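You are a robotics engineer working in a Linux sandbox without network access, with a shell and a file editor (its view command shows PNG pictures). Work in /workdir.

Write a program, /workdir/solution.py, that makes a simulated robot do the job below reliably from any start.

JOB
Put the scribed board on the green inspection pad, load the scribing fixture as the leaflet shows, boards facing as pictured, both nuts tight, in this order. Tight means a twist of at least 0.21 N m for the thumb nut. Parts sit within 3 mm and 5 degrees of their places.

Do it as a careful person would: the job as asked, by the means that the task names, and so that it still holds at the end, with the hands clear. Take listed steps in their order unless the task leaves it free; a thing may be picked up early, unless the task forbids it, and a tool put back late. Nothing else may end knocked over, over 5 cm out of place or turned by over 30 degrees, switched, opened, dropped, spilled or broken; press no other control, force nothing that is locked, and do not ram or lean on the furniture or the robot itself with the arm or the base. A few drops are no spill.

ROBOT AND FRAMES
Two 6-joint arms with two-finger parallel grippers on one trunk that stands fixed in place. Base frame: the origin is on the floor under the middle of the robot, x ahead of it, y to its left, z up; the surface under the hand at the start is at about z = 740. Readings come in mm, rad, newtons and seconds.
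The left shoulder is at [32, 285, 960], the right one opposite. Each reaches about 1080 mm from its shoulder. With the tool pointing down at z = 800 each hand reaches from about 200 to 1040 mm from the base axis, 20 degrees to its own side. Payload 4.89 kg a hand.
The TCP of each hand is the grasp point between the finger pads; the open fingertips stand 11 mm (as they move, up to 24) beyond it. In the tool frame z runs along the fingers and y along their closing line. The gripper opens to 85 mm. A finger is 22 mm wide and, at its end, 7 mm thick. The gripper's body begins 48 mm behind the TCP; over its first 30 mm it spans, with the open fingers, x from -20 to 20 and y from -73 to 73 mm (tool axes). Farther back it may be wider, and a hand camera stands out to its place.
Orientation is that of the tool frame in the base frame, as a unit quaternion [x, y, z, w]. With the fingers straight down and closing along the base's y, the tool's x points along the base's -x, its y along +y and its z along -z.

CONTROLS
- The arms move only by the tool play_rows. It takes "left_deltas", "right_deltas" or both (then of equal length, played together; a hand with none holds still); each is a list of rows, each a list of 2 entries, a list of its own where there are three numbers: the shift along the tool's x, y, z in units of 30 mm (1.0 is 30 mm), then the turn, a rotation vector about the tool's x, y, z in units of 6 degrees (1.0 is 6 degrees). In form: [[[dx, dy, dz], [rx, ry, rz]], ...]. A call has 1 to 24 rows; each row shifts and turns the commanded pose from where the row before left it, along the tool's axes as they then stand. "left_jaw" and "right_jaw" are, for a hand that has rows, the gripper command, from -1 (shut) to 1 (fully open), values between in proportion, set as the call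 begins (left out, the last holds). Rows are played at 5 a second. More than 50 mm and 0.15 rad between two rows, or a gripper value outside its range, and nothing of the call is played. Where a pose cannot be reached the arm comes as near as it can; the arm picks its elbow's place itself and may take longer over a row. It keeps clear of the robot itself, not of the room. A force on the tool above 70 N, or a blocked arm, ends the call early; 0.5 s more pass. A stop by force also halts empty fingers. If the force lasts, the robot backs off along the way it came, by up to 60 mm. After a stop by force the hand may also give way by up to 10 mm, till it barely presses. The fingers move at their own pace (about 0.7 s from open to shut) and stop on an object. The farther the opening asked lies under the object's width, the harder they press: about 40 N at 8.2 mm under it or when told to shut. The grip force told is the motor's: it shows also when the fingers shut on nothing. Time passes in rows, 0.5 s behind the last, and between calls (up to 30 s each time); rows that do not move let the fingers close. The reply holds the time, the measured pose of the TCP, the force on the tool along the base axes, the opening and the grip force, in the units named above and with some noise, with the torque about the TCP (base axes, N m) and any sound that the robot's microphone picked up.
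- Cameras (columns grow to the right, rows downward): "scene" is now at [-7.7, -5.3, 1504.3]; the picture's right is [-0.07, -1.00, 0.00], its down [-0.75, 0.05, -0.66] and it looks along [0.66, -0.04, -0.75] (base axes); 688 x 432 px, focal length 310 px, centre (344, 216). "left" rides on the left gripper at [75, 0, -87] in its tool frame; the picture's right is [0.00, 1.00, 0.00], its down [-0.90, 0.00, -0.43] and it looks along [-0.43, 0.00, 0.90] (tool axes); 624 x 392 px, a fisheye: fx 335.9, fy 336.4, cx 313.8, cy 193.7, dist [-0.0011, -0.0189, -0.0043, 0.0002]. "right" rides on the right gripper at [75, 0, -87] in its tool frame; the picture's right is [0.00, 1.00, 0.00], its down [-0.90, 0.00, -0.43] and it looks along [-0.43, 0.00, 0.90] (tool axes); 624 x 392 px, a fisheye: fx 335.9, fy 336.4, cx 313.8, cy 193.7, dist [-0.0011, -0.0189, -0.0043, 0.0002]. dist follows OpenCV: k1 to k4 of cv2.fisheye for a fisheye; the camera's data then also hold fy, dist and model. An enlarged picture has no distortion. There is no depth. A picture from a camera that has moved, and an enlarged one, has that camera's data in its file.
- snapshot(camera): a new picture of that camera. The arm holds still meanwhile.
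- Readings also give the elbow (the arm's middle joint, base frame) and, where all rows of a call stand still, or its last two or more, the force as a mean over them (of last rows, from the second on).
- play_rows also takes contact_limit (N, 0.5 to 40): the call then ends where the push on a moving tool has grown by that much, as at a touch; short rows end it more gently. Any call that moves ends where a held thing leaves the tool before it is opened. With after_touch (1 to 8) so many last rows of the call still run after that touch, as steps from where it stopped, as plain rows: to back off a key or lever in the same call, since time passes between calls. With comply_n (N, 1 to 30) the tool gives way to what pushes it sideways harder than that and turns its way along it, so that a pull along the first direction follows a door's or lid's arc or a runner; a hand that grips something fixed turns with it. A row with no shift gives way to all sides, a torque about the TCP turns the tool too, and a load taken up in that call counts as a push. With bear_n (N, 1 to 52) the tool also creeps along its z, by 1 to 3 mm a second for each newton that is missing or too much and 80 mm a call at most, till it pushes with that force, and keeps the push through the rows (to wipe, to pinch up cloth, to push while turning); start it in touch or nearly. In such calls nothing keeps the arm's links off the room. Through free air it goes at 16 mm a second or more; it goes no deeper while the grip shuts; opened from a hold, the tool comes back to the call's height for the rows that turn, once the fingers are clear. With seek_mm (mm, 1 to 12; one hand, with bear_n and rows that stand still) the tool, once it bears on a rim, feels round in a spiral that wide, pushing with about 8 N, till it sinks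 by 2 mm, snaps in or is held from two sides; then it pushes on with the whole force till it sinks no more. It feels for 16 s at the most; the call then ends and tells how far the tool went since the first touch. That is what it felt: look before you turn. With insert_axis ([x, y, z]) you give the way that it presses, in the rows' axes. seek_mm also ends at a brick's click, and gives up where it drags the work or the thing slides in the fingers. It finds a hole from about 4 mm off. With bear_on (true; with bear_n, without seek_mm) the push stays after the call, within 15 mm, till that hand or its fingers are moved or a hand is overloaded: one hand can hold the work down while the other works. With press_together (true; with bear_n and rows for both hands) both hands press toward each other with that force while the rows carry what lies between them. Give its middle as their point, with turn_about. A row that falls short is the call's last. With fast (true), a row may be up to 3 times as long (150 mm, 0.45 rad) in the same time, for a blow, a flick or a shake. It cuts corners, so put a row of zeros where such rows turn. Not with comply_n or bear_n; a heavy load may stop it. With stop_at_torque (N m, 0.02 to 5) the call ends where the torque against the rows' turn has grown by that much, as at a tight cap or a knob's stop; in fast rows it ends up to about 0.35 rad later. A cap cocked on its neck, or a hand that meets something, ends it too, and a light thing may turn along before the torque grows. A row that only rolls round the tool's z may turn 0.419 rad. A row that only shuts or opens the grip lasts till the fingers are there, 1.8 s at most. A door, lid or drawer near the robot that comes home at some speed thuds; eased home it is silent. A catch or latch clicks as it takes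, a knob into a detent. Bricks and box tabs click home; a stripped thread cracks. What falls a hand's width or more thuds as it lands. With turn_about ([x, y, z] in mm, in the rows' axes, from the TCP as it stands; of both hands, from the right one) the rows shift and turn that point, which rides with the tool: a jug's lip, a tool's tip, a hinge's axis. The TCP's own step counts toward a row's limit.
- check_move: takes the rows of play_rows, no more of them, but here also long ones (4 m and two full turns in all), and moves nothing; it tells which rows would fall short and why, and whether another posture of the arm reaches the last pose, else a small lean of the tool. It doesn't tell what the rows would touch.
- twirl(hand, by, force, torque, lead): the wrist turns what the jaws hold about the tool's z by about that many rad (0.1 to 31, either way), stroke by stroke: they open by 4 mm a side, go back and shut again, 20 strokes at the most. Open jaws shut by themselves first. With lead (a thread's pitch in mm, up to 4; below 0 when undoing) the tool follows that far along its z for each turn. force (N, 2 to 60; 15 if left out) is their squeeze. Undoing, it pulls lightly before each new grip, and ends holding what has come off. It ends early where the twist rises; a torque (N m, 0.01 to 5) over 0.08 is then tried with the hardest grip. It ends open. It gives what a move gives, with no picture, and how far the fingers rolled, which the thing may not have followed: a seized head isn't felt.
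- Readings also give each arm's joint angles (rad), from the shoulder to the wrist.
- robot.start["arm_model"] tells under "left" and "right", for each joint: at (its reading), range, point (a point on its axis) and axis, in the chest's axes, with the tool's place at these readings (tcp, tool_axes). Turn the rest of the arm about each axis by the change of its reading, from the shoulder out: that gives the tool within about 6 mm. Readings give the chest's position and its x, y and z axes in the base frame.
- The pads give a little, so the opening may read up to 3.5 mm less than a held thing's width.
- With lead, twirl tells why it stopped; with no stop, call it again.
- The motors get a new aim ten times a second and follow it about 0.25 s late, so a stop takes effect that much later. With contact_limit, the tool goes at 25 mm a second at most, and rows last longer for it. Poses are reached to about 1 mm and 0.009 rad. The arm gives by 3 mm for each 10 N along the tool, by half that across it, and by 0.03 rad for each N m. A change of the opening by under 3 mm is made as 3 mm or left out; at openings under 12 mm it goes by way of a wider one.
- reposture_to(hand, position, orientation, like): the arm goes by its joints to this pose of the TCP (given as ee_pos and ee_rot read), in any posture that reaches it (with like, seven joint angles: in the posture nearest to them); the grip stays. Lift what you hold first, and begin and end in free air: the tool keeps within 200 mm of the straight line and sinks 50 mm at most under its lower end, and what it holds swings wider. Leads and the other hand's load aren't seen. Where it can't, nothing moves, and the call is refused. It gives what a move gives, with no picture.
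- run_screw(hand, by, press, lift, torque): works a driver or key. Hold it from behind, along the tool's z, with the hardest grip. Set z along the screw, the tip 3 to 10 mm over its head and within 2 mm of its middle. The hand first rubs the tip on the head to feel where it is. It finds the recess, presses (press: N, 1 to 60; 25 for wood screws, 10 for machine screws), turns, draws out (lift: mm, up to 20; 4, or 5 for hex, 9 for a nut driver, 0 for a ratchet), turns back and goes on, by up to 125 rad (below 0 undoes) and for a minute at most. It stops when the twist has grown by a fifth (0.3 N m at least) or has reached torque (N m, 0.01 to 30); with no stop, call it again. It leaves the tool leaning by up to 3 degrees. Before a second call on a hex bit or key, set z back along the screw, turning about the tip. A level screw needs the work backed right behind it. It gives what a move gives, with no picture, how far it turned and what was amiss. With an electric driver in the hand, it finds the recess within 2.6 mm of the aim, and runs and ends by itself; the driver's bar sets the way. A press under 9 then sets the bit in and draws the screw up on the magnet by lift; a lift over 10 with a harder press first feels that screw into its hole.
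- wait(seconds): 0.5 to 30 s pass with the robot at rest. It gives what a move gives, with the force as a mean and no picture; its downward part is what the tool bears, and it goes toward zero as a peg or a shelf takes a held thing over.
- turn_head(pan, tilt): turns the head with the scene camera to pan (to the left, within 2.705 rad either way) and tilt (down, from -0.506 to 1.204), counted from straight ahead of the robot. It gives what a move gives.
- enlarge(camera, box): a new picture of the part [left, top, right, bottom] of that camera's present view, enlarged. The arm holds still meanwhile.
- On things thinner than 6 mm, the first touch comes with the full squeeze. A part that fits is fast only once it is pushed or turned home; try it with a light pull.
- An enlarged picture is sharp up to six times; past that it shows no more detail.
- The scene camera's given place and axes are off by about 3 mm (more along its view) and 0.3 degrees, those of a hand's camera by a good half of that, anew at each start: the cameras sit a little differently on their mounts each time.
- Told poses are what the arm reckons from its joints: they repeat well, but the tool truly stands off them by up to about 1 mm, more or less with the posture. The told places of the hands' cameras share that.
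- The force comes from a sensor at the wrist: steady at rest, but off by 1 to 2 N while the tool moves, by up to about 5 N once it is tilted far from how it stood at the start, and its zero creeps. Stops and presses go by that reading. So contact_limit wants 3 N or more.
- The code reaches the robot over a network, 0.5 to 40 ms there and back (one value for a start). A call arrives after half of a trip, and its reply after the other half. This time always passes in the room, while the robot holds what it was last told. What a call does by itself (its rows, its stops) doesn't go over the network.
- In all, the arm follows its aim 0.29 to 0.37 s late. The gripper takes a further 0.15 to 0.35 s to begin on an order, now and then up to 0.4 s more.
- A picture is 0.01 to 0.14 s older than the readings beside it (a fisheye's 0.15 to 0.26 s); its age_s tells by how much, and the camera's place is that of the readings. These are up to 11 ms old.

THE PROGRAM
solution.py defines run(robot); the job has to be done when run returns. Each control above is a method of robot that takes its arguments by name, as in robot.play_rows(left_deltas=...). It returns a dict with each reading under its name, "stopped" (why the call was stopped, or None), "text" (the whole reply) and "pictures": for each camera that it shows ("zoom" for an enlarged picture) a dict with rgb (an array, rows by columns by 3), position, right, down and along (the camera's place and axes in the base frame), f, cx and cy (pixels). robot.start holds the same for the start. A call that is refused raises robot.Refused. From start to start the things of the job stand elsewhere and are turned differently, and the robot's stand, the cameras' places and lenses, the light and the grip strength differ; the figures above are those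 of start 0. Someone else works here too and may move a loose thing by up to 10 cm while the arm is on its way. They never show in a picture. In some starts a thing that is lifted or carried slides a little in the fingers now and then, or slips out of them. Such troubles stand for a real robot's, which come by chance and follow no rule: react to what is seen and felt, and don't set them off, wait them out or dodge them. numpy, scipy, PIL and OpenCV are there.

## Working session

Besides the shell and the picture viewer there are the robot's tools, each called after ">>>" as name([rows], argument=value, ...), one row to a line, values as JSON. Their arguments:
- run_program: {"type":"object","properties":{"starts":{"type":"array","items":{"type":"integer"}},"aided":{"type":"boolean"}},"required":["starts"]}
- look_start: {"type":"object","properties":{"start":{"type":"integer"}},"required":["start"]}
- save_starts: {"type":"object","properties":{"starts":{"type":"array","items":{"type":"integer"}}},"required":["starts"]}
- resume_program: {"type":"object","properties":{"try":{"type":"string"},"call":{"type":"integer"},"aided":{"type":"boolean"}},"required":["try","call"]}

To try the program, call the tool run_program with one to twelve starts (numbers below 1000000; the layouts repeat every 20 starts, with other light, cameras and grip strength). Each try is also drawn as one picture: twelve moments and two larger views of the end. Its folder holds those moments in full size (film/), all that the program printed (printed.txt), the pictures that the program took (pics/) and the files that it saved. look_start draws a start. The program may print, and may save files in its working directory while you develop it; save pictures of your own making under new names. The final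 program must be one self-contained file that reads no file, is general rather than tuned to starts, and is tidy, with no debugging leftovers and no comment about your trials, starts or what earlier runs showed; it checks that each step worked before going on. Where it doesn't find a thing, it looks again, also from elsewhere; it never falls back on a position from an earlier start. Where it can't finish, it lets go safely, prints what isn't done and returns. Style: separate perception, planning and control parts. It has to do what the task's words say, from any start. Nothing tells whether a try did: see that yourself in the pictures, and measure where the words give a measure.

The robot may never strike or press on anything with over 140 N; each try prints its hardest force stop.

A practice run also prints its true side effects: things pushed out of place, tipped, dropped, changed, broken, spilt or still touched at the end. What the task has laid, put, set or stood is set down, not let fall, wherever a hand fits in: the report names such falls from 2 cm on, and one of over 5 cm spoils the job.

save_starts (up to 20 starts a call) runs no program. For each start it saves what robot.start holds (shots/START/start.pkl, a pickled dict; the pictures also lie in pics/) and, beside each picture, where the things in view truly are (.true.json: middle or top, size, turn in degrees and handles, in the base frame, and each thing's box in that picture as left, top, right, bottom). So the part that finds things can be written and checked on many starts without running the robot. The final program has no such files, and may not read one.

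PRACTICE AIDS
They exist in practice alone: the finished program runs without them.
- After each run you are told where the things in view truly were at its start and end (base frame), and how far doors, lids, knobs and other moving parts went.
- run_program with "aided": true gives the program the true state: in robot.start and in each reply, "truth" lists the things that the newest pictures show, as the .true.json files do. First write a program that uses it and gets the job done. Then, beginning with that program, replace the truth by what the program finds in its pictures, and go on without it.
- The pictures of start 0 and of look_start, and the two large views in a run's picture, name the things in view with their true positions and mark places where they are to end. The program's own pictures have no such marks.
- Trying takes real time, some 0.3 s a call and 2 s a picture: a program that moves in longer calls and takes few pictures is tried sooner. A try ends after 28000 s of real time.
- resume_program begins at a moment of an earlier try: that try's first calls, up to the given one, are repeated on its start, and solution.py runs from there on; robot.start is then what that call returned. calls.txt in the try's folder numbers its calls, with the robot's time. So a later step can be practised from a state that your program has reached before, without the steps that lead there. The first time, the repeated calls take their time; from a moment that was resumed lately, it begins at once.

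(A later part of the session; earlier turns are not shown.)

```bash
cd /workdir && cat src/10_geometry.py && cat src/30_planning.py
```

```text
"""Unload the scribed board and load the scribing fixture as its leaflet shows.

Order of work: scribed board to the green pad, six copper boards into the nests
(large copper field toward the fence), two locating pins into the bushes, the
window mask over pins and studs, two thumb nuts screwed tight.

Lengths are in mm and angles in rad. A pose is a 4 x 4 matrix. The frame of a
part lies in the middle of its top face, with z up.
"""
from collections import namedtuple
from functools import lru_cache
from itertools import product

import cv2
import numpy as np
from scipy.optimize import least_squares
from scipy.spatial.transform import Rotation

# =============================================================================
# Geometry: poses and the dimensions of the things
# =============================================================================

# The table's height, and the field in which things are sought.
TABLE_Z, FIELD_X, FIELD_Y = 740.0, (330.0, 1020.0), (-590.0, 590.0)

# In the tool frame: the gripper's body and the hand's camera, as low and high corners.
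BODY_BOXES = [((-20, -73, -78), (20, 73, -48)), ((-42, -73, -160), (42, 73, -78))]
CAMERA_BOX = ((20, -30, -130), (100, 30, -70))
FINGER_HALF_WIDTH = 11.0
# Balls that enclose fingers, body and camera, and the wrist's housings.
HAND_BALLS = ((0, 0, 15), (0, 55, -50), (0, -55, -50), (75, 0, -85), (0, 0, -140), (0, 0, -240))
HAND_RADII, WRIST_RADIUS = (35, 25, 25, 32, 60, 65), 65
POINT_DOWN = np.diag([-1.0, 1.0, -1.0, 1.0])

# The fixture's frame lies level with the nests' tops, x toward the fence.
NEST_HEIGHT = 24.0
BASE_HALF, BASE_TOP = (80.0, 138.0), -10.0
NESTS = [(x, y) for x in (36.0, -36.0) for y in (-64.0, 0.0, 64.0)]
NEST_HALF = (23.0, 11.0)
NEST_DOTS = np.array([(x + d, y, 0.0) for x, y in NESTS for d in (-14, 0, 14)])
GUIDE_PINS = [(x + i * a, y + j * b) for x, y in NESTS for a, b in ((29, 13), (21, 21))
              for i in (-1, 1) for j in (-1, 1)]
GUIDE_TOP = 4.0
BUSHES, BUSH_RADIUS, BUSH_TOP = [(-52.0, 113.0), (52.0, -113.0)], 9.0, 2.0
STUDS, STUD_TOP, SPACER_RADIUS, SPACER_TOP = [(0.0, 113.0), (0.0, -113.0)], 22.0, 8.0, 5.0
FENCE_X, FENCE_TOP = (80.0, 92.0), 26.0

# From the fixture: the table's edges, and the walls behind and to the left of it.
TABLE_X, TABLE_Y, WALL_X, WALL_Y = (-465.0, 330.0), (-575.0, 610.0), 335.0, 615.0

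# The leaflet leans back somewhere behind this line of the fixture's frame.
LEAFLET_FOOT, LEAFLET_SLOPE, LEAFLET_SPAN, LEAFLET_HEIGHT = 108.0, 0.5, (-225.0, 340.0), 270.0

BOARD_HALF, BOARD_THICKNESS = (27.0, 19.0), 1.6
BOARD_COPPER = [(13.0, 0.0, 11.0, 16.0)] + [(-14.0, y, 10.0, 3.5) for y in (-12.5, 0, 12.5)]
SCRIBED_COPPER = [(x, y, 6.0, 6.5) for x in (-18, 0, 18) for y in (-9.5, 9.5)]
FEED_HEIGHT, PAD_HEIGHT, PAD_HALF = 18.0, 2.0, (45.0, 75.0)

PIN_RADIUS, PIN_LENGTH, PIN_CHAMFER = 5.0, 44.0, 1.5
HOLDER_HALF, HOLDER_HEIGHT, HOLDER_FLOOR, HOLDER_HOLES = (95.0, 22.5), 16.0, 4.0, (27.0, 72.0)

MASK_HALF, MASK_HEIGHT, MASK_SEAT = (70.0, 130.0), 6.3, 8.3
MASK_WINDOWS = [(x, y, 17.0, 15.0) for x, y in NESTS]
MASK_HOLES = [(x, y, 5.5) for x, y in BUSHES] + [(x, y, 4.25) for x, y in STUDS]
HANDLE_HALF, HANDLE_HEIGHT = (6.0, 32.0), 23.7

NUT_RADIUS, NUT_HEIGHT, NUT_RIM, NUT_BORE = 13.8, 14.6, 10.0, 3.25
BOSS_RADIUS, THREAD_PITCH = 7.0, 1.0


def pose(position=(0.0, 0.0, 0.0), yaw=0.0, turn=None):
    """Pose at a position, turned about z or by a rotation vector."""
    matrix = np.eye(4)
    matrix[:3, :3] = Rotation.from_rotvec([0, 0, yaw] if turn is None else turn).as_matrix()
    matrix[:3, 3] = position
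    return matrix


def inverse(frame):
    return np.linalg.inv(frame)


def apply(frame, points):
    return np.asarray(points, float) @ frame[:3, :3].T + frame[:3, 3]


def shifted(frame, shift):
    """The pose moved along the base axes."""
    return pose(shift) @ frame


def raised(frame, height):
    return shifted(frame, (0, 0, height))


def turn_between(first, second):
    """Rotation vector, in base axes, from the first pose to the second."""
    return Rotation.from_matrix(second[:3, :3] @ first[:3, :3].T).as_rotvec()


def yaw_of(frame):
    """Turn about the vertical that is left when the tilt is taken out."""
    return float(np.arctan2(frame[1, 0] - frame[0, 1], frame[0, 0] + frame[1, 1]))


def tilt_of(frame):
    return float(np.arccos(np.clip(frame[2, 2], -1, 1)))


def levelled(frame):
    return pose(frame[:3, 3], yaw_of(frame))


def righted(pin):
    """The same pin with its upper end as its top, and its y level."""
    if pin[2, 2] < 0:
        pin = pin @ pose((0, 0, -PIN_LENGTH), turn=(np.pi, 0, 0))
    return pin @ pose(yaw=np.arctan2(-pin[2, 1], -pin[2, 0]))


def distance(first, second):
    """Level distance between two poses."""
    return float(np.linalg.norm(first[:2, 3] - second[:2, 3]))


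def wrap(angle):
    return (angle + np.pi) % (2 * np.pi) - np.pi


def corners(half_x, half_y, heights=(0.0,)):
    return np.array([(i * half_x, j * half_y, z) for i in (-1, 1) for j in (-1, 1) for z in heights])


def tip_reach(opening):
    """How far the fingertips stand beyond the TCP; they swing on 57 mm links."""
    return np.sqrt(57.15 ** 2 - (opening / 2 - 6.0) ** 2) - 33.0


def finger_boxes(opening):
    """Boxes in the tool frame that enclose the fingers, from their tips back."""
    tip, inner = tip_reach(opening), opening / 2
    boxes = []
    for half_width, thickness, start, end in ((11, 7.5, tip - 6, tip), (11, 11, tip - 12, tip - 5),
                                              (11, 14, tip - 40, tip - 11), (20, 34, -48, tip - 38)):
        boxes.append(((-half_width, inner, start), (half_width, inner + thickness, end)))
        boxes.append(((-half_width, -inner - thickness, start), (half_width, -inner, end)))
    return boxes


# =============================================================================
# Planning: routes, grasps and free places
# =============================================================================

TRAVEL_Z = TABLE_Z + 110.0
LOOK_Z, CLOSE_Z = TABLE_Z + 170.0, TABLE_Z + 125.0
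PAIR, TRIANGLE = ((0, -40), (0, 40)), ((0, -40), (0, 40), (-50, 0))
PARKING = {"left": (440.0, 400.0, TABLE_Z + 360.0), "right": (440.0, -430.0, TABLE_Z + 360.0)}

# The last, slow stretch on a part's way down to its place.
LEAD_IN = {BOARD.name: 7.0, SCRIBED.name: 10.0, PIN.name: 16.0, MASK.name: 32.0, NUT.name: 11.5}


def hand_pose(position, yaw=0.0):
    return pose(position, yaw) @ POINT_DOWN


def hand_yaw(tool):
    return yaw_of(tool @ POINT_DOWN)


def lean_of(tool):
    return tilt_of(tool @ POINT_DOWN)


class Arm:
    """What the arm's model tells about a pose of the tool: wrist, last joint and reach."""

    def __init__(self, model, chest):
        points, side = np.add(model["point"], chest), np.array(model["axis"][1])
        tool = pose(np.add(model["tcp"], chest))
        tool[:3, :3] = np.transpose(model["tool_axes"])
        last_link = apply(inverse(tool), points[-2])
        self.base, self.back, self.link = points[0], last_link[2], np.hypot(*last_link[:2])
        self.offset = (points[-2] - self.base) @ side
        self.reach = sum(np.linalg.norm(np.cross(points[j] - points[i], side)) for i, j in ((1, 3), (3, 4)))
        self.sense = np.sign(model["axis"][-1][2])
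        self.limit = min(np.abs(model["range"][-1]))
        self.zero = model["at"][-1] - self.sense * self._roll(tool)

    def _heading(self, tool):
        x, y, _ = apply(tool, (0, 0, self.back)) - self.base
        return np.arctan2(y, x) - np.arcsin(np.clip(self.offset / np.hypot(x, y), -1, 1))

    def _roll(self, tool):
        x, y, _ = pose(yaw=self._heading(tool))[:3, 1] @ tool[:3, :3]
        return np.arctan2(-x, y)

    def last_joint(self, tool):
        return wrap(self.zero + self.sense * self._roll(tool))

    def wrist_points(self, tool):
        """Middles of the wrist's outer and inner housing, and of the forearm's end."""
        outer, side = apply(tool, (0, 0, self.back)), pose(yaw=self._heading(tool))[:3, 1]
        ahead = np.cross(tool[:3, 2], side)
        inner = outer - self.link * ahead / np.linalg.norm(ahead)
        return np.array([outer, inner, inner - self.offset * side])

    def spare_reach(self, tool):
        return np.hypot(self.reach, self.offset) - np.linalg.norm(self.wrist_points(tool)[1] - self.base)

    def yaw_change(self, start, end):
        """The turn from one pose to another that does not cross the last joint's stop."""
        return (self.sense * (self.last_joint(end) - self.last_joint(start)) +
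                self._heading(end) - self._heading(start))


# ---- What is in the way

def slab_points(half, top, centre=(0.0, 0.0), spacing=0.7):
    x, y = np.meshgrid(*(np.linspace(-h, h, int(2 * h / spacing) + 2) for h in half))
    return np.column_stack([x.ravel() + centre[0], y.ravel() + centre[1], np.full(x.size, top)])


def disc_points(radius, top, centre=(0.0, 0.0), spacing=0.7):
    points = slab_points((radius, radius), top, centre, spacing)
    return points[np.linalg.norm(points[:, :2] - centre, axis=1) <= radius + spacing / 2]


@lru_cache
def fixture_points():
    """Points on the fixture's upper surfaces, in its own frame."""
    fence = (FENCE_X[1] - FENCE_X[0]) / 2, BASE_HALF[1]
    return np.vstack([slab_points(BASE_HALF, BASE_TOP), slab_points(fence, FENCE_TOP, (np.mean(FENCE_X), 0))] +
                     [slab_points((11, 9), -NEST_HEIGHT + 8, (0, y)) for y in (-147, 147)] +
                     [slab_points(NEST_HALF, 0.0, nest) for nest in NESTS] +
                     [disc_points(1.75, GUIDE_TOP, pin) for pin in GUIDE_PINS] +
                     [disc_points(BUSH_RADIUS, BUSH_TOP, bush) for bush in BUSHES] +
                     [disc_points(SPACER_RADIUS, SPACER_TOP, stud) for stud in STUDS] +
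                     [disc_points(3.0, STUD_TOP, stud) for stud in STUDS])


def stand_points(board):
    """Points on the pedestal that a board lay on, and on the feed plate round it."""
    return apply(board, np.vstack([slab_points(NEST_HALF, -BOARD_THICKNESS),
                                   slab_points((40, 36), BASE_TOP - BOARD_THICKNESS)]))


def part_points(kind, frame, spacing=0.7):
    """Points that fill a part."""
    half_x, half_y, height = kind.size
    if kind in (NUT, PIN):
        depths = np.linspace(0, -height, int(height / spacing) + 2)
        return apply(frame, np.vstack([disc_points(half_x, z, spacing=min(spacing, 2.0)) for z in depths]))
    faces = [slab_points((half_x, half_y), z, spacing=spacing) for z in (0.0, -height)]
    return apply(frame, np.vstack(faces + [slab_points(HANDLE_HALF, HANDLE_HEIGHT, spacing=spacing)] * (kind is MASK)))


def box_surfaces(boxes, spacing):
    surfaces = []
    for low, high in boxes:
        ticks = [np.linspace(a, b, int(np.ceil((b - a) / spacing)) + 1) for a, b in zip(low, high)]
        grid = np.stack(np.meshgrid(*ticks), -1).reshape(-1, 3)
        surfaces.append(grid[np.any((grid == low) | (grid == high), axis=1)])
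    return np.vstack(surfaces)


@lru_cache
def finger_points(*openings):
    return box_surfaces([box for opening in openings for box in finger_boxes(opening)], 3.7)


@lru_cache
def body_points():
    return box_surfaces(BODY_BOXES + [CAMERA_BOX], 12.0)


class Relief:
    """Heights of what stands on the table, on a grid of 1 mm."""

    def __init__(self, points):
        self._maps = {0: np.full((int(np.ptp(FIELD_X)), int(np.ptp(FIELD_Y))), TABLE_Z, np.float32)}
        np.maximum.at(self._maps[0], self._cells(points), points[:, 2].astype(np.float32))

    @staticmethod
    def _cells(points):
        return tuple(np.clip(np.round(points[:, axis] - low), 0, high - low - 1).astype(int)
                     for axis, (low, high) in enumerate((FIELD_X, FIELD_Y)))

    def gap(self, points, margin):
        """How far the points stay above all within a margin of them; a negative one overlooks thin things."""
        if margin not in self._maps:
            shape = cv2.getStructuringElement(cv2.MORPH_ELLIPSE if margin < 10 else cv2.MORPH_RECT,
                                              (2 * abs(margin) + 1,) * 2)
            self._maps[margin] = (cv2.dilate if margin > 0 else cv2.erode)(self._maps[0], shape)
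        return float((points[:, 2] - self._maps[margin][self._cells(points)]).min())

    def room(self, points):
        """Level distance from each point to the nearest thing on the table."""
        return cv2.distanceTransform(np.uint8(self._maps[0] <= TABLE_Z), cv2.DIST_L2, 3)[self._cells(points)]


def leaflet_clearance(tool, fixture, load=0.0):
    """Distance from the hand, its camera and a load of that radius to the leaflet's zone."""
    x, y, z = (apply(inverse(fixture) @ tool, HAND_BALLS) + (0, 0, NEST_HEIGHT)).T
    gaps = np.max([LEAFLET_FOOT + LEAFLET_SLOPE * z - x, LEAFLET_SPAN[0] - y, y - LEAFLET_SPAN[1],
                   z - LEAFLET_HEIGHT], axis=0)
    return min((gaps - HAND_RADII).min(), gaps[0] - load)


def wall_clearance(tool, arm, fixture):
    """Distances from hand and wrist to the wall behind and to the wall on the left."""
    balls = np.vstack([apply(tool, HAND_BALLS), arm.wrist_points(tool)]) - fixture[:3, 3]
    return (WALL_X, WALL_Y) - (balls[:, :2] + np.append(HAND_RADII, [WRIST_RADIUS] * 3)[:, None]).max(0)


def ease(tool, arm, fixture):
    """How well a pose suits the arm: each margin that it lacks counts against it, and so do turn and lean."""
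    other_hand = PARKING["right" if arm.base[1] > 0 else "left"]
    margins = [(200, arm.limit - abs(arm.last_joint(tool)) - 0.12),
               (2, arm.spare_reach(tool) - 20),
               (0.3, leaflet_clearance(tool, fixture) - 20),
               (3, wall_clearance(tool, arm, fixture).min()),
               (1, np.linalg.norm((arm.wrist_points(tool) - other_hand)[:, :2], axis=1).min() - 210),
               (5, tool[2, 0])]
    return sum(weight * min(margin, 0) for weight, margin in margins) - 0.5 * abs(hand_yaw(tool)) - 2 * lean_of(tool)


def overlap(tool, openings, relief, arm):
    """How far the hand would have to stay higher to be clear of all on the table."""
    return -min(0.0, relief.gap(apply(tool, finger_points(*openings)), 1),
                relief.gap(apply(tool, body_points()), 8) - 4, relief.gap(arm.wrist_points(tool), 50) - WRIST_RADIUS)


# ---- Routes

def interpolate(start, end, arm, step, turn_step):
    """Poses after start up to end, on a straight line."""
    yaw_change = arm.yaw_change(start, end)
    lean = turn_between(start, pose(yaw=-yaw_change) @ end)
    shift = end[:3, 3] - start[:3, 3]
    count = int(np.ceil(max(np.linalg.norm(shift) / step,
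                            (abs(yaw_change) + np.linalg.norm(lean)) / turn_step, 1)))
    poses = []
    for share in np.arange(1, count + 1) / count:
        between = pose(yaw=share * yaw_change) @ pose(turn=share * lean) @ start
        between[:3, 3] = start[:3, 3] + share * shift
        poses.append(between)
    return poses


def route(start, end, arm, fixture, radius=0.0, height=TRAVEL_Z):
    """Waypoints up, across and down; the crossing is drawn back from leaflet and walls as needed."""
    height = max(height, min(start[2, 3], end[2, 3]))
    up, over = (raised(p, max(0.0, height - p[2, 3])) for p in (start, end))
    if fixture is not None and (distance(start, end) > 25 or abs(arm.yaw_change(start, end)) > 0.1):
        room = np.min([wall_clearance(p, arm, fixture) for p in interpolate(up, over, arm, 50.0, 0.25)], axis=0)
        farthest = min(max(up[0, 3], over[0, 3]) + min(room[0], 0), fixture[0, 3] + WALL_X - radius - 30)
        for lane in np.arange(farthest, FIELD_X[0], -15.0):
            back, ahead = (shifted(p, (min(0.0, lane - p[0, 3]), min(room[1], 0), 0)) for p in (up, over))
            crossing = [back] + interpolate(back, ahead, arm, 25.0, 0.25)
            if min(leaflet_clearance(p, fixture, radius) for p in crossing) >= 5:
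                return [up, back, ahead, over, end]
    return [up, over, end]


def carrying_route(start, end, load, relief, arm, fixture):
    """A route on which hand and load pass just clear of what lies below."""
    points = np.vstack([finger_points(load.width)[::4], body_points()[::3], part_points(load.kind, load.pose, 6.0)])
    height, radius = 0.0, np.hypot(*load.kind.size[:2])
    for _ in range(3):
        crossing = route(start, end, arm, fixture, radius, height)[:-1]
        for first, second in zip(crossing, crossing[1:]):
            for tool in [first] + interpolate(first, second, arm, 12.0, 0.1):
                swept = apply(tool, points)
                gap = min(relief.gap(swept, 14), swept[:, 2].min() - TABLE_Z - FEED_HEIGHT)
                height = max(height, tool[2, 3] - gap + 9)
    return route(start, end, arm, fixture, radius, height)


def look_poses(place, arm, fixture, height=LOOK_Z, offsets=PAIR):
    """Poses from which the hand's camera sees a place and what lies round it."""
    tools = [hand_pose((place[0] - 10 + x, place[1] + y, height)) for x, y in offsets]
    while True:
        behind, beside = np.min([wall_clearance(tool, arm, fixture) for tool in tools], axis=0)
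        too_far = behind < 30 or min(leaflet_clearance(tool, fixture) for tool in tools) < 15
        if not too_far and beside > 0:
            return tools
        tools = [shifted(tool, (-10 * too_far, -10 * (beside <= 0), 0)) for tool in tools]


def own_side(arm, fixture, xs, ys):
    """A grid of places on the table, counted from the fixture with y toward the arm's own side."""
    return np.array([(*(fixture[:2, 3] + (x, y * np.sign(arm.base[1]))), TABLE_Z) for x in xs for y in ys])


def search_places(arm, near, fixture):
    """Places from which a hand's looks cover its side of the table, the nearest first."""
    places = own_side(arm, fixture, range(-280, 220, 160), range(-110, 550, 160))
    return sorted(places, key=lambda place: np.linalg.norm(place - near))


# ---- Grasps

# A pair of faces to grip: a pose between them, with y along the closing line, in the part's frame.
Pinch = namedtuple("Pinch", "pose width merit")
# A way to hold a part: the tool's pose in the part's frame.
# touch: the fingertips are to go on till they meet what the part lies on.
Hold = namedtuple("Hold", "pose width merit touch")
Grasp = namedtuple("Grasp", "pose width opening touch")
# What a hand holds: the part's pose in the tool frame.
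Load = namedtuple("Load", "kind pose width")

# Quarter turns from upright in which a part can be put down, with their merit.
RESTS = {PIN.name: {0: 0, 2: 0, 1: -12, -1: -12}, NUT.name: {0: 0, 1: -12, -1: -12, 2: -24}}


def pinches(kind):
    if kind is MASK:
        return [Pinch(pose((0, 0, HANDLE_HEIGHT), yaw + np.pi / 2), 2 * HANDLE_HALF[0], 0.0) for yaw in HALF_TURNS]
    if kind is NUT:
        return [Pinch(pose((0, 0, -NUT_RIM / 2), yaw), 2 * NUT_RADIUS, 0.0) for yaw in ANY_TURN]
    if kind is PIN:
        by_the_ends = pose((4.2, 0, -PIN_LENGTH / 2), turn=(0, -np.pi / 2, 0))
        return ([Pinch(pose((0, 0, -z), yaw), 2 * PIN_RADIUS, -0.2 * abs(z - 20))
                 for yaw in ANY_TURN for z in (12, 20, 28)] +
                [Pinch(by_the_ends @ pose((0, y, 0), yaw + np.pi / 2), PIN_LENGTH, -0.5 * abs(y))
                 for yaw in HALF_TURNS for y in range(-9, 10, 3)])
    return ([Pinch(pose((x, 0, 0), yaw), 2 * BOARD_HALF[1], -0.2 * abs(x))
             for yaw in HALF_TURNS for x in range(-20, 21, 5)] +
            [Pinch(pose((0, y, 0), yaw + np.pi / 2), 2 * BOARD_HALF[0], -2 - 0.2 * abs(y))
             for yaw in HALF_TURNS for y in range(-12, 13, 4)])


def approaches(kind):
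    """Leans about the closing line, with how far the fingertips go past the pinch, and their merit.

    A board on a bare top can be held only by the pads' corners, with the hand leaning.
    """
    if kind is MASK:
        return [(0.0, HANDLE_HEIGHT - 3, 0.0)]
    if kind in (PIN, NUT):
        straight = [(0.0, 0.0, 10.0)] if kind is PIN else [(0.0, depth, 10 + 0.5 * depth) for depth in (5, 2, -1)]
        return straight + [(lean, depth, 0.5 * depth) for lean in degrees(30, 331, 15)
                           for depth in ((4.2, 2.5) if kind is PIN else (8.0, 4.0))]
    return ([(0.0, depth, 8 + 0.5 * depth) for depth in ((6.0, 4.0) if kind is SCRIBED else (8.5, 6.0, 4.0))] +
            [(lean, depth, 1.5 * depth - 5) for lean in np.radians([-45, -25, 25, 45]) for depth in (5.0, 3.0, 1.4)])


def holds(kind, part):
    """The ways to hold a part that lies so, with the hand coming from above."""
    ways = approaches(kind)
    leans = {lean: pose(turn=(0, lean, 0)) @ POINT_DOWN for lean, _, _ in ways}
    for pinch in pinches(kind):
        for lean, depth, merit in ways:
            turned = pinch.pose @ leans[lean]
            down = -part[2, :3] @ turned[:3, :3]
            if down[2] < 0.48 or abs(down[1]) > 0.75:
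                continue
            corner = np.array([FINGER_HALF_WIDTH * np.sign(down[0]) * bool(lean), 0, tip_reach(pinch.width)])
            way = down * (1, 0, 1) / np.hypot(down[0], down[2]) if lean else np.array([0, 0, 1.0])
            yield Hold(turned @ pose(depth * way - corner), pinch.width, pinch.merit + merit, bool(lean) and depth < 4.5)


def rests(load):
    """Poses of the tool, with their merit, at which its load rests on a level top at the origin."""
    if abs(load.pose[1, 2]) > 0.7:
        return
    closing_along_y = pose(yaw=np.arctan2(*load.pose[1, :2]))
    for quarters, merit in RESTS.get(load.kind.name, {0: 0}).items():
        part = pose(turn=(0, quarters * np.pi / 2, 0))
        box = box_points(load.kind, part, 0.0)
        tool = shifted(part, -np.append(box.mean(0)[:2], box[:, 2].min())) @ closing_along_y @ inverse(load.pose)
        if tool[2, 2] < -0.48 and apply(tool, body_points())[:, 2].min() > 6:
            yield tool, merit


def plan_placing(load, goal, arm, fixture):
    """Of the tool's poses that have the load at its goal, the one that suits the arm best."""
    return max((goal @ pose(yaw=yaw) @ inverse(load.pose) for yaw in load.kind.twins),
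               key=lambda tool: ease(tool, arm, fixture))


def can_place(load, tool, relief, arm):
    """Whether the hand can bring its load in at this pose, and let it go."""
    if load.kind in (BOARD, SCRIBED):
        return lean_of(tool) < 1.0 and (load.kind is SCRIBED or
                                        overlap(tool, (load.width, load.width + 6), relief, arm) < 0.5)
    return lean_of(tool) < 0.12


def plan_grasp(kind, part, goal, relief, arm, fixture, failed):
    """The best grasp, by its hold, its room, and how it suits the arm here and at the goal."""
    best, best_merit = None, -np.inf
    for hold in sorted(holds(kind, part), key=lambda hold: -hold.merit):
        tool, load = part @ hold.pose, Load(kind, inverse(hold.pose), hold.width)
        merit = hold.merit - 10 * sum(np.linalg.norm(turn_between(tool, other)) < 0.3 and distance(tool, other) < 8
                                      for other in failed)
        if merit > best_merit:
            merit += ease(tool, arm, fixture)
        if merit > best_merit:
            merit += max((worth for _, worth in rests(load)), default=-30)
        if merit > best_merit and kind is BOARD:
            there = goal @ hold.pose
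            merit += (2 * ease(there, arm, fixture) - 15 * (not can_place(load, there, relief, arm)) -
                      4 * (relief.gap(apply(there, finger_points(hold.width, hold.width + 6)), 3) < -0.5))
        for play in (12.0, 6.0):
            if merit <= best_merit:
                break
            openings = hold.width, hold.width + play
            fingers = apply(tool, finger_points(*openings))
            total = (merit - 12 * overlap(tool, openings, relief, arm) - 0.15 * (12 - play) -
                     sum(cost for margin, cost in ((2, 4), (4, 2), (7, 1)) if relief.gap(fingers, margin) < -0.5))
            if total > best_merit:
                best, best_merit = Grasp(tool, *openings, hold.touch or relief.gap(fingers, 1) < 1.0), total
    return best


def approach(kind, part, grasp):
    """The direction in which the fingers come down beside a part, and from how far back."""
    closing = grasp.pose[:3, 1]
    way_in = closing * closing[2] - (0, 0, 1)
    way_in /= np.linalg.norm(way_in)
    tips = apply(grasp.pose, finger_points(grasp.width))
    return way_in, (part_points(kind, part, 5.0)[:, 2].max() + 12 - tips[:, 2].min()) / -way_in[2]


def as_held(kind, part, width):
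    """The load of a hand; a round part's frame is spun to have its y along the closing line."""
    return Load(kind, part @ pose(yaw=-np.arctan2(*part[1, :2]) * (kind in (PIN, NUT))), width)


def plan_setting_down(load, tool, relief, arm, fixture):
    """The tool's pose with its load put down on a bare stretch of the table nearby, upright if it can be."""
    spots = own_side(arm, fixture, range(-240, 20, 20), range(-60, 400, 20))
    room = relief.room(spots) - np.hypot(*load.kind.size[:2])
    spot = spots[np.argmax(np.minimum(room, 60) - 0.05 * np.linalg.norm(spots - tool[:3, 3], axis=1))]
    options = [(pose(spot, yaw) @ rest, merit) for rest, merit in rests(load) for yaw in degrees(0, 360, 15)]
    return max(options or [(hand_pose(spot + (0, 0, tip_reach(load.width))), 0)],
               key=lambda option: option[1] + ease(option[0], arm, fixture) -
               overlap(raised(option[0], 10), (load.width + 11,), relief, arm))[0]


# ---- Judging what is seen

def resting(kind, frame, relief):
    """A measured pose without the small errors that would leave the part askew or afloat."""
    if tilt_of(frame) < ASKEW:
        frame = levelled(frame)
    elif kind is PIN and tilt_of(frame) > LYING:
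        middle = pose(middle_of(PIN))
        rocked = [frame @ middle @ pose(turn=(0, angle, 0)) @ inverse(middle) for angle in degrees(-10, 11, 1)]
        frame = max(rocked, key=lambda pin: relief.gap(part_points(PIN, pin, 2.0), -1) - 2 * abs(pin[2, 2] - frame[2, 2]))
    points = part_points(kind, frame, 2.0)
    sunk, afloat = -relief.gap(points, -2), relief.gap(points, 1)
    least = 0.2 if kind is PIN else 1.0
    return raised(frame, sunk if least < sunk < 5 else -afloat if least < afloat < 5 else 0.0)


def is_seated(kind, part, goal):
    twist = min(abs(wrap(yaw_of(part) - yaw_of(goal) - yaw)) for yaw in kind.twins)
    return (distance(part, goal) < (2.8 if kind is SCRIBED else 2.2) and abs(part[2, 3] - goal[2, 3]) < 2.0 and
            tilt_of(part) < 0.06 and twist < 0.06)


def is_same(kind, seen, known):
    """Whether what is seen from afar is a part whose pose is known; only boards can lie on each other."""
    offset = middle_of(kind, seen) - middle_of(kind, known)
    if kind in (BOARD, SCRIBED):
        return np.hypot(*offset[:2]) < 4 and abs(offset[2]) < 5 and tilt_of(inverse(known) @ seen) < 0.09
    return np.linalg.norm(offset) < 9


def on_stand(board, fixture):
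    """Whether a board lies on one of the feed plate's pedestals."""
    return (tilt_of(board) < ASKEW and abs(board[2, 3] - TABLE_Z - FEED_HEIGHT - BOARD_THICKNESS) < 2.5 and
            distance(board, fixture) > 180)


def in_the_way(nut, fixture, pad):
    """Whether a loose nut lies where boards, mask or the scribed board have to go."""
    return bool(in_rectangles(*apply(inverse(fixture), nut[:3, 3])[:2], [(0, 0, *BASE_HALF)], NUT_RADIUS + 3) or
                distance(nut, pad) < 60)
```

```bash
cd /workdir && cat src/40_control.py && cat src/50_task.py | head -330
```

```text
# =============================================================================
# Control: cameras and hands
# =============================================================================

STILL = [[0.0, 0.0, 0.0], [0.0, 0.0, 0.0]]


class Trouble(Exception):
    """A step went wrong, and may be tried again."""


class Impasse(Exception):
    """The job cannot be finished."""


class Camera:
    """Takes enlarged pictures of places in the room."""

    def __init__(self, robot, name):
        self.robot, self.name = robot, name
        self.lens = robot.start["pictures"][name]
        self.gains = white_balance(self.lens)
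        self.mount = np.eye(4)

    def view(self, told, points, tool=None, opening=None):
        """A view that covers the points as far as the camera, at its told pose, can."""
        size = np.array(self.lens["rgb"].shape[1::-1])
        pixels = to_pixels(self.lens, apply(inverse(told @ self.mount), points))
        low, high = np.clip(pixels.min(0), 0, size), np.clip(pixels.max(0), 0, size)
        half = np.maximum((high - low) / 2, 45)
        middle = np.clip((low + high) / 2, half, size - half)
        box = [int(round(value)) for value in (*(middle - half), *(middle + half))]
        picture = self.robot.enlarge(camera=self.name, box=box)["pictures"]["zoom"]
        return View(picture, self.gains, self.mount, tool, opening)


class Hand:
    """One arm with its gripper and camera.

    aim is the pose last asked of it; load is what it holds.
    """

    def __init__(self, robot, side):
        self.robot, self.side = robot, side
        self._read(robot.start)
        self.aim = self.pose
        self.load = None
        self.arm = Arm(robot.start["arm_model"][side], np.array(robot.start["chest position"]))
        self.camera = Camera(robot, side)
        self._camera_in_tool = inverse(self.pose) @ camera_pose(self.camera.lens)

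    def _read(self, reply):
        self.pose = pose(reply[f"{self.side}_ee_pos"],
                         turn=Rotation.from_quat(reply[f"{self.side}_ee_rot"]).as_rotvec())
        self.force = np.array(reply[f"{self.side}_wrist_force"])
        self.torque = np.array(reply[f"{self.side}_torque"])
        self.opening = reply[f"{self.side}_opening"]
        self.grip_force = reply[f"{self.side}_grasp_force"]
        return reply["stopped"]

    def _play(self, rows, **options):
        """Play rows in as many calls as it takes; returns why they stopped, if they did."""
        for first in range(0, len(rows), 24):
            stopped = self._read(self.robot.play_rows(**{f"{self.side}_deltas": rows[first:first + 24]}, **options))
            if stopped:
                self.aim = self.pose
                return stopped
        return None

    def _row_to(self, target):
        delta, self.aim = inverse(self.aim) @ target, target
        return [(delta[:3, 3] / 30.0).tolist(), (turn_between(np.eye(4), delta) / np.radians(6.0)).tolist()]

    def follow(self, waypoints, step=40.0, **options):
        """Go through the waypoints in straight lines; returns why it stopped, if it did."""
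        rows = []
        for waypoint in waypoints:
            if np.allclose(waypoint, self.aim, atol=1e-4):
                continue
            for target in interpolate(self.aim, waypoint, self.arm, step, 0.14):
                rows.append(self._row_to(target))
        return self._play(rows + [STILL], **options)

    def _miss(self):
        return np.linalg.norm(self.pose[:3, 3] - self.aim[:3, 3])

    def move(self, waypoints, step=40.0):
        """Follow waypoints through free air."""
        stopped = self.follow(waypoints, step)
        if not stopped and self._miss() > 4:
            self.rest()
        if stopped or self._miss() > 7:
            self.aim = self.pose
            raise Trouble(f"the {self.side} hand did not arrive: {stopped or 'out of reach'}")

    def settle(self, target):
        """Move to a pose nearby, and correct till the readings agree with it."""
        self.move([target], 10.0)
        for _ in range(3):
            miss = np.abs(self.pose[:3, 3] - target[:3, 3])
            if miss[:2].max() < 0.56 and np.abs(turn_between(self.pose, target)).max() < 0.006:
                break
            self.aim = self.pose
            self.move([target], 10.0)

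    def feel(self, target, limit=4.0, step=1.5):
        """Move slowly toward a pose; returns whether something stopped the hand first."""
        return bool(self.follow([target], step, contact_limit=limit))

    def press(self, force, **options):
        """Push on along the tool, giving way to the sides."""
        self._play([STILL] * 7, bear_n=force, **options)
        self.rest()
        self.aim = self.pose

    def grips(self, width):
        return abs(self.opening - width) < 3.5 and self.grip_force > 5

    def holds_load(self):
        return self.load is not None and self.grips(self.load.width)

    def jaws(self, opening):
        self._play([STILL], **{f"{self.side}_jaw": float(np.clip(opening / 42.5 - 1, -1, 1))})
        self.rest()

    def rest(self):
        self._read(self.robot.wait(seconds=0.5))

    def twirl(self, **options):
        """Turn what is between the jaws; returns why it stopped, if it did."""
        stopped = self._read(self.robot.twirl(hand=self.side, **options))
        self.aim = self.pose
        return stopped

    def wring(self, angle, enough):
        """Grip hard and turn by small steps, till the twist is enough; returns the greatest twist felt."""
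        self.rest()
        opening, zero, greatest = self.opening, self.torque, 0.0
        self.jaws(0)
        for _ in range(int(angle / 0.07)):
            if greatest >= enough or self._play([self._row_to(self.aim @ pose(yaw=0.07))]):
                break
            greatest = max(greatest, (zero - self.torque) @ self.pose[:3, 2])
        self.jaws(opening)
        return greatest

    def view(self, points):
        return self.camera.view(self.pose @ self._camera_in_tool, points, self.pose, self.opening)


# =============================================================================
# The job
# =============================================================================

ATTEMPTS = 8
# Twists in N m: where running a nut down ends, what its last firm turn aims at, and the least that will do.
RUN_TWIST, FIRM_TWIST, TIGHT_TWIST = 0.3, 0.34, 0.25
# The last firm turn takes the fingers over two of the knurl's flats, should they slip.
FIRM_TURN = 1.3


class Bench:
    """What is known of the work place: the fixture, and where the other things were last seen."""

    def __init__(self, robot, hands):
        self.robot, self.hands = robot, hands
        self.camera = Camera(robot, "scene")
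        self.fixture = None
        self.seen = {kind.name: [] for kind in KINDS}
        self.placed = []
        self.stands = []

    def park(self, but=None):
        for hand in self.hands:
            parked = hand_pose(PARKING[hand.side])
            if hand is not but and not np.allclose(hand.aim, parked):
                hand.move(route(hand.aim, parked, hand.arm, self.fixture))

    def survey(self, kinds):
        """Look over the whole table with the head's camera, the hands out of the way."""
        self.park()
        self.robot.turn_head(pan=0.0, tilt=0.85)
        self.camera.lens = self.robot.snapshot(camera="scene")["pictures"]["scene"]
        half = np.ptp(FIELD_X) / 2, np.ptp(FIELD_Y) / 6
        centres = [np.array([np.mean(FIELD_X), np.mean(FIELD_Y) + side * 2 * half[1], TABLE_Z]) for side in (0, -1, 1)]
        views = [self.camera.view(camera_pose(self.camera.lens), centre + corners(half[0], half[1] + 70))
                 for centre in centres]

        def matches(pattern, height, apart):
            found = [(item, view) for view, centre in zip(views, centres)
                     for item in match(view, pattern, centre + (0, 0, height), np.add(half, 10), apart)]
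            return sorted(found, key=lambda pair: -pair[0].score)

        if self.fixture is None:
            found = matches(FIXTURE_PATTERN, NEST_HEIGHT, 100)
            if not found:
                raise Trouble("the fixture is not in sight")
            self.fixture = found[0][0].pose
        for kind in kinds:
            poses = []
            for item, view in matches(kind.pattern, kind.heights[0], 1.4 * min(kind.size[:2])):
                if (on_bench(view, item.pose, self.fixture) and not self.is_fitting(kind, item.pose) and
                        all(distance(item.pose, other) > min(kind.size[:2]) for other in poses)):
                    poses.append(item.pose)
            self.seen[kind.name] = poses[:len(NESTS) + 2] if kind in (BOARD, NUT) else poses[:1]

    def is_fitting(self, kind, frame):
        """Whether what was seen from afar is a part already in its place, or a bush taken for a nut."""
        known = [part for other, part in self.placed if other is kind]
        if kind is NUT:
            known += [self.fixture @ pose((*bush, 0)) for bush in BUSHES]
        return any(distance(frame, part) < 22 for part in known)

    def note(self, kind, fits, place, half):
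        """Replace what was known of a kind round a place by these fits; returns those of loose things."""
        loose = []
        for fit in fits:
            if (fit.support > DOUBTFUL and
                    not any(other is kind and is_same(kind, fit.pose, part) for other, part in self.placed) and
                    not any(is_same(kind, fit.pose, other.pose) for other in loose)):
                loose.append(fit)
        found = [fit.pose for fit in loose if fit.support >= kind.support]
        self.seen[kind.name] = found + [frame for frame in self.seen[kind.name]
                                        if np.abs(middle_of(kind, frame) - place)[:2].max() > 0.75 * half and
                                        all(distance(frame, other) > 30 for other in found)]
        return loose

    def update(self, views, kind, place, half):
        """Correct the poses of things seen earlier near a place, if these views show them clearly."""
        for index, frame in enumerate(self.seen[kind.name]):
            if distance(frame, pose(place)) < max(kind.size) + 130:
                clear = [fit.pose for fit in recognise(views, kind, frame[:3, 3], half, self.fixture)
                         if fit.support >= CLEAR]
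                self.seen[kind.name][index] = min(clear or [frame], key=lambda part: distance(part, frame))

    def forget(self, kind, frame):
        self.seen[kind.name] = [other for other in self.seen[kind.name] if distance(other, frame) > 8]

    def book(self, kind, goal, part):
        """Record that a part rests at a goal, or with None that there is none."""
        self.placed = [(other, frame) for other, frame in self.placed
                       if other is not kind or distance(frame, goal) > 8]
        if part is not None:
            self.forget(kind, part)
            self.placed.append((kind, part))

    def relief(self, but=None):
        things = self.placed + [(kind, frame) for kind in KINDS for frame in self.seen[kind.name] if frame is not but]
        return Relief(np.vstack([apply(self.fixture, fixture_points())] + [part_points(*thing) for thing in things] +
                                [stand_points(board) for board in self.stands]))


class Worker:
    """One hand's skills. Its fixture is the fixture's pose as this hand reckons it."""

    def __init__(self, hand, bench):
        self.hand, self.bench = hand, bench
        self.fixture = None
        self.tried = []

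    def travel(self, target):
        """Go to a pose, the other hand out of the way; a load is carried slowly."""
        hand, bench = self.hand, self.bench
        bench.park(but=hand)
        if hand.load is None:
            hand.move(route(hand.aim, target, hand.arm, bench.fixture))
        else:
            hand.move(carrying_route(hand.aim, target, hand.load, bench.relief(), hand.arm, bench.fixture), 20.0)

    def calibrate(self):
        """Measure the fixture and the camera's mounting from the nests' dots and one touch."""
        hand, fixture, views = self.hand, self.bench.fixture, []
        hand.jaws(85)
        for position, yaw in (((-10, 0, 150), 0.0), ((-10, 0, 130), 1.3), ((-10, 0, 130), -1.3),
                              ((-10, -80, 110), 0.0), ((-10, 80, 110), 0.0), ((-10, 0, 90), 0.0)):
            self.travel(fixture @ hand_pose(position, yaw))
            views.append(hand.view(apply(fixture, corners(75, 100))))
        found = [locate_fixture(view, fixture) for view in views]
        if any(frame is None for frame in found):
            raise Trouble("the fixture is not where it seemed to be")
        sightings = [(view, *find_dots(view, frame)) for view, frame in zip(views, found)]
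        if min(len(indices) for _, indices, _ in sightings) < 5:
            raise Trouble("the nests do not show clearly")
        mount, fixture, _ = calibrate(sightings, found[0])
        bare = np.bincount(sightings[-1][1] // 3, minlength=len(NESTS))
        hand.jaws(14)
        spot = fixture @ hand_pose((*NESTS[len(NESTS) - 1 - bare[::-1].argmax()], tip_reach(14)))
        self.travel(raised(spot, 10))
        touched = hand.feel(raised(spot, -6), step=1.0)
        hand.rest()
        height = hand.pose[2, 3] - tip_reach(hand.opening)
        hand.move([raised(hand.aim, 30)])
        mount, fixture, miss = calibrate(sightings, raised(fixture, height - fixture[2, 3]))
        if not touched or miss > 0.2:
            raise Trouble("the fixture could not be measured")
        hand.camera.mount = mount
        self.fixture = self.bench.fixture = fixture

    # ---- Finding

    def stereo(self, place, half, height, offsets):
        """Views of a place from several sides."""
        hand, views = self.hand, []
        if hand.opening < 80:
            hand.jaws(85)
        tools = look_poses(place, hand.arm, self.fixture, height, offsets)
        for tool in sorted(tools, key=lambda tool: distance(tool, hand.pose)):
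            self.travel(tool)
            views.append(hand.view(place + corners(half, half)))
        return views

    def look(self, kind, place, half=120.0):
        """Look round a place for loose things of a kind, and at what lies next to them.

        Yields their poses, the nearest first; what is unclear or lies askew gets a closer look.
        """
        bench, place = self.bench, np.append(place[:2], TABLE_Z + 20)
        views = self.stereo(place, half + 0.5 * max(kind.size[:2]) + 40 * (kind is PIN),
                            LOOK_Z + 40 * (kind is MASK), PAIR)
        for other in (HOLDER, MASK, NUT):
            if other is not kind:
                bench.update(views, other, place, 110 if other is HOLDER else 30)
        if kind is PIN:
            fits = bench.note(PIN, standing_pins(views, bench.seen[PIN.name], bench.seen[HOLDER.name]), place, 0)
            yield from [fit.pose for fit in fits if fit.support >= PIN.support]
        fits = bench.note(kind, scan(views, kind, place, half, self.fixture), place, half)
        for fit in sorted(fits, key=lambda fit: (fit.support < kind.support,
                                                 distance(fit.pose, pose(place)) - 300 * min(fit.support, SURE))):
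            if kind is PIN or kind not in (MASK, PAD) and (fit.support < kind.support or tilt_of(fit.pose) > ASKEW):
                fit = self.look_closer(kind, fit.pose)
            if fit and fit.support >= kind.support:
                yield fit.pose

    def look_closer(self, kind, rough):
        middle = middle_of(kind, rough)
        fits = scan(self.stereo(middle, 48, CLOSE_Z, TRIANGLE), kind, middle, 18, self.fixture, [rough])
        return max(self.bench.note(kind, fits, middle, 18), default=None,
                   key=lambda fit: fit.support - 0.01 * np.linalg.norm(middle_of(kind, fit.pose) - middle))

    def places_to_look(self, kind):
        clues = (PIN, HOLDER) if kind is PIN else (kind,)
        start = self.hand.pose[:3, 3]
        for survey in (False, True):
            if survey:
                self.bench.survey(clues[-1:])
            yield from [frame[:3, 3] for clue in clues for frame in self.bench.seen[clue.name]]
        yield from search_places(self.hand.arm, start, self.fixture)

    def find(self, kind):
        arm = self.hand.arm
        for place in self.places_to_look(kind):
            if min(arm.spare_reach(tool) for tool in look_poses(place, arm, self.fixture)) > 10:
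                for part in self.look(kind, place):
                    return part
        raise Impasse(f"no {kind.name} can be found")

    def inspect(self, kind, expected, guided=False):
        return measure(self.hand.view(box_points(kind, expected)), kind, expected, guided)

    def stand_over(self, goal):
        """Bring the open hand to where its camera has a place in close view."""
        hand = self.hand
        if distance(hand.pose, goal) > 25 or hand.pose[2, 3] - goal[2, 3] > 75 or lean_of(hand.pose) > 0.1:
            self.travel(hand_pose(goal[:3, 3] + (0, 0, 60)))

    def confirm(self, kind, goal):
        """Look whether a part rests at its goal, and book the finding."""
        if self.hand.opening < 2 * min(kind.size[:2]) + 8 and kind is not MASK:
            self.hand.jaws(85)
        self.stand_over(goal)
        part = self.inspect(kind, goal, guided=True)
        seated = part is not None and is_seated(kind, part, goal)
        self.bench.book(kind, goal, part if seated else None)
        if part is not None and not seated:
            self.bench.forget(kind, part)
            self.bench.seen[kind.name].insert(0, part)
        return seated

    # ---- Picking and placing

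    def pick(self, kind, seen, goal):
        hand, bench = self.hand, self.bench
        relief = bench.relief(but=seen)
        part = resting(kind, seen, relief)
        grasp = plan_grasp(kind, part, goal, relief, hand.arm, self.fixture, self.tried)
        if grasp is None:
            raise Trouble(f"the {kind.name} lies so that it cannot be gripped")
        self.tried.append(grasp.pose)
        way_in, hover = approach(kind, part, grasp)
        hand.jaws(grasp.opening)
        self.travel(shifted(grasp.pose, -hover * way_in))
        closer = self.inspect(kind, part)
        if closer is None or distance(closer, part) > 5:
            raise Trouble(f"the {kind.name} is no longer where it was")
        closer = resting(kind, closer, relief)
        target = closer @ inverse(part) @ grasp.pose
        hand.settle(shifted(target, -hover * way_in))
        hand.feel(shifted(target, -4 * grasp.touch * way_in), step=3.0)
        if grasp.touch:
            hand.feel(shifted(target, 4 * way_in), limit=3.0, step=1.0)
        if hand.pose[2, 3] - target[2, 3] > 5:
            raise Trouble(f"the fingers do not get down to the {kind.name}")
        hand.jaws(grasp.width - (5 if kind in (BOARD, SCRIBED) else 12))
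        if not hand.grips(grasp.width):
            raise Trouble(f"the {kind.name} is not between the fingers")
        hand.load = as_held(kind, inverse(hand.pose) @ closer, grasp.width)
        bench.forget(kind, seen)
        if kind is BOARD and on_stand(closer, self.fixture):
            bench.stands.append(closer)
        hand.move([raised(hand.aim, 18)], 4.5)

    def take(self, kind, goal):
        """Get a part into the hand the way its goal needs it, putting it down in between if need be."""
        hand = self.hand
        for _ in range(4):
            self.pick(kind, self.find(kind), goal)
            if can_place(hand.load, plan_placing(hand.load, goal, hand.arm, self.fixture),
                         self.bench.relief(), hand.arm):
                return self.check_load()
            self.set_aside()
        raise Trouble(f"the {kind.name} cannot be gripped the right way")

    def check_load(self):
        """Measure anew how the load sits in the fingers; returns its pose in the room."""
        hand, kind = self.hand, self.hand.load.kind
        part = self.inspect(kind, hand.pose @ hand.load.pose, guided=True) if hand.holds_load() else None
        if part is None:
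            raise Trouble(f"the {kind.name} is not held as it should be")
        hand.load = hand.load._replace(pose=inverse(hand.pose) @ part)
        return part

    def lower(self, goal, slack):
        """Bring the load down to its goal; returns whether it got there, but for some slack in height."""
        hand = self.hand
        lead_in = LEAD_IN[hand.load.kind.name]
        above = raised(plan_placing(hand.load, goal, hand.arm, self.fixture), lead_in + 8)
        if distance(hand.pose, above) > 10 or np.linalg.norm(turn_between(hand.pose, above)) > 0.2:
            self.travel(above)
        else:
            hand.move([above], 5.0)
        self.check_load()
        target = plan_placing(hand.load, goal, hand.arm, self.fixture)
        if not can_place(hand.load, target, self.bench.relief(), hand.arm):
            raise Trouble(f"the {hand.load.kind.name} has to be gripped anew")
        hand.settle(raised(target, lead_in))
        hand.feel(raised(target, -1.5), limit=5.0, step=1.0)
        hand.rest()
        for options in ({"comply_n": 2}, {"comply_n": 2}, {"seek_mm": 4}):
            if hand.pose[2, 3] - target[2, 3] < slack or not hand.holds_load() or lean_of(target) > 0.2:
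                break
            hand.press(6, **options)
        return self.check_load()[2, 3] - goal[2, 3] < slack + 0.5

    def place(self, goal, slack):
        if not any(self.lower(goal, slack) for _ in range(3)):
            raise Trouble(f"the {self.hand.load.kind.name} does not go into its place")

    def let_go(self):
        """Open and draw back, noting where the load was last."""
        hand = self.hand
        if hand.load:
            part = hand.pose @ hand.load.pose
            if not hand.holds_load():
                part = pose((*part[:2, 3], TABLE_Z))
            self.bench.seen[hand.load.kind.name].insert(0, righted(part) if hand.load.kind is PIN else part)
        hand.jaws(min(max(hand.opening, hand.load.width if hand.load else 0) + 11, 85))
        hand.load = None
        hand.follow([raised(hand.aim, 30)], 8.0)

    def set_aside(self):
        """Put the load down on a bare stretch of the table."""
        hand = self.hand
        target = plan_setting_down(hand.load, hand.pose, self.bench.relief(), hand.arm, self.fixture)
        self.travel(raised(target, 22))
        hand.settle(raised(target, 15))
        hand.feel(raised(target, -12), step=1.5)
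        self.let_go()

    def recover(self):
        """Get the hand empty and clear after a mishap."""
```

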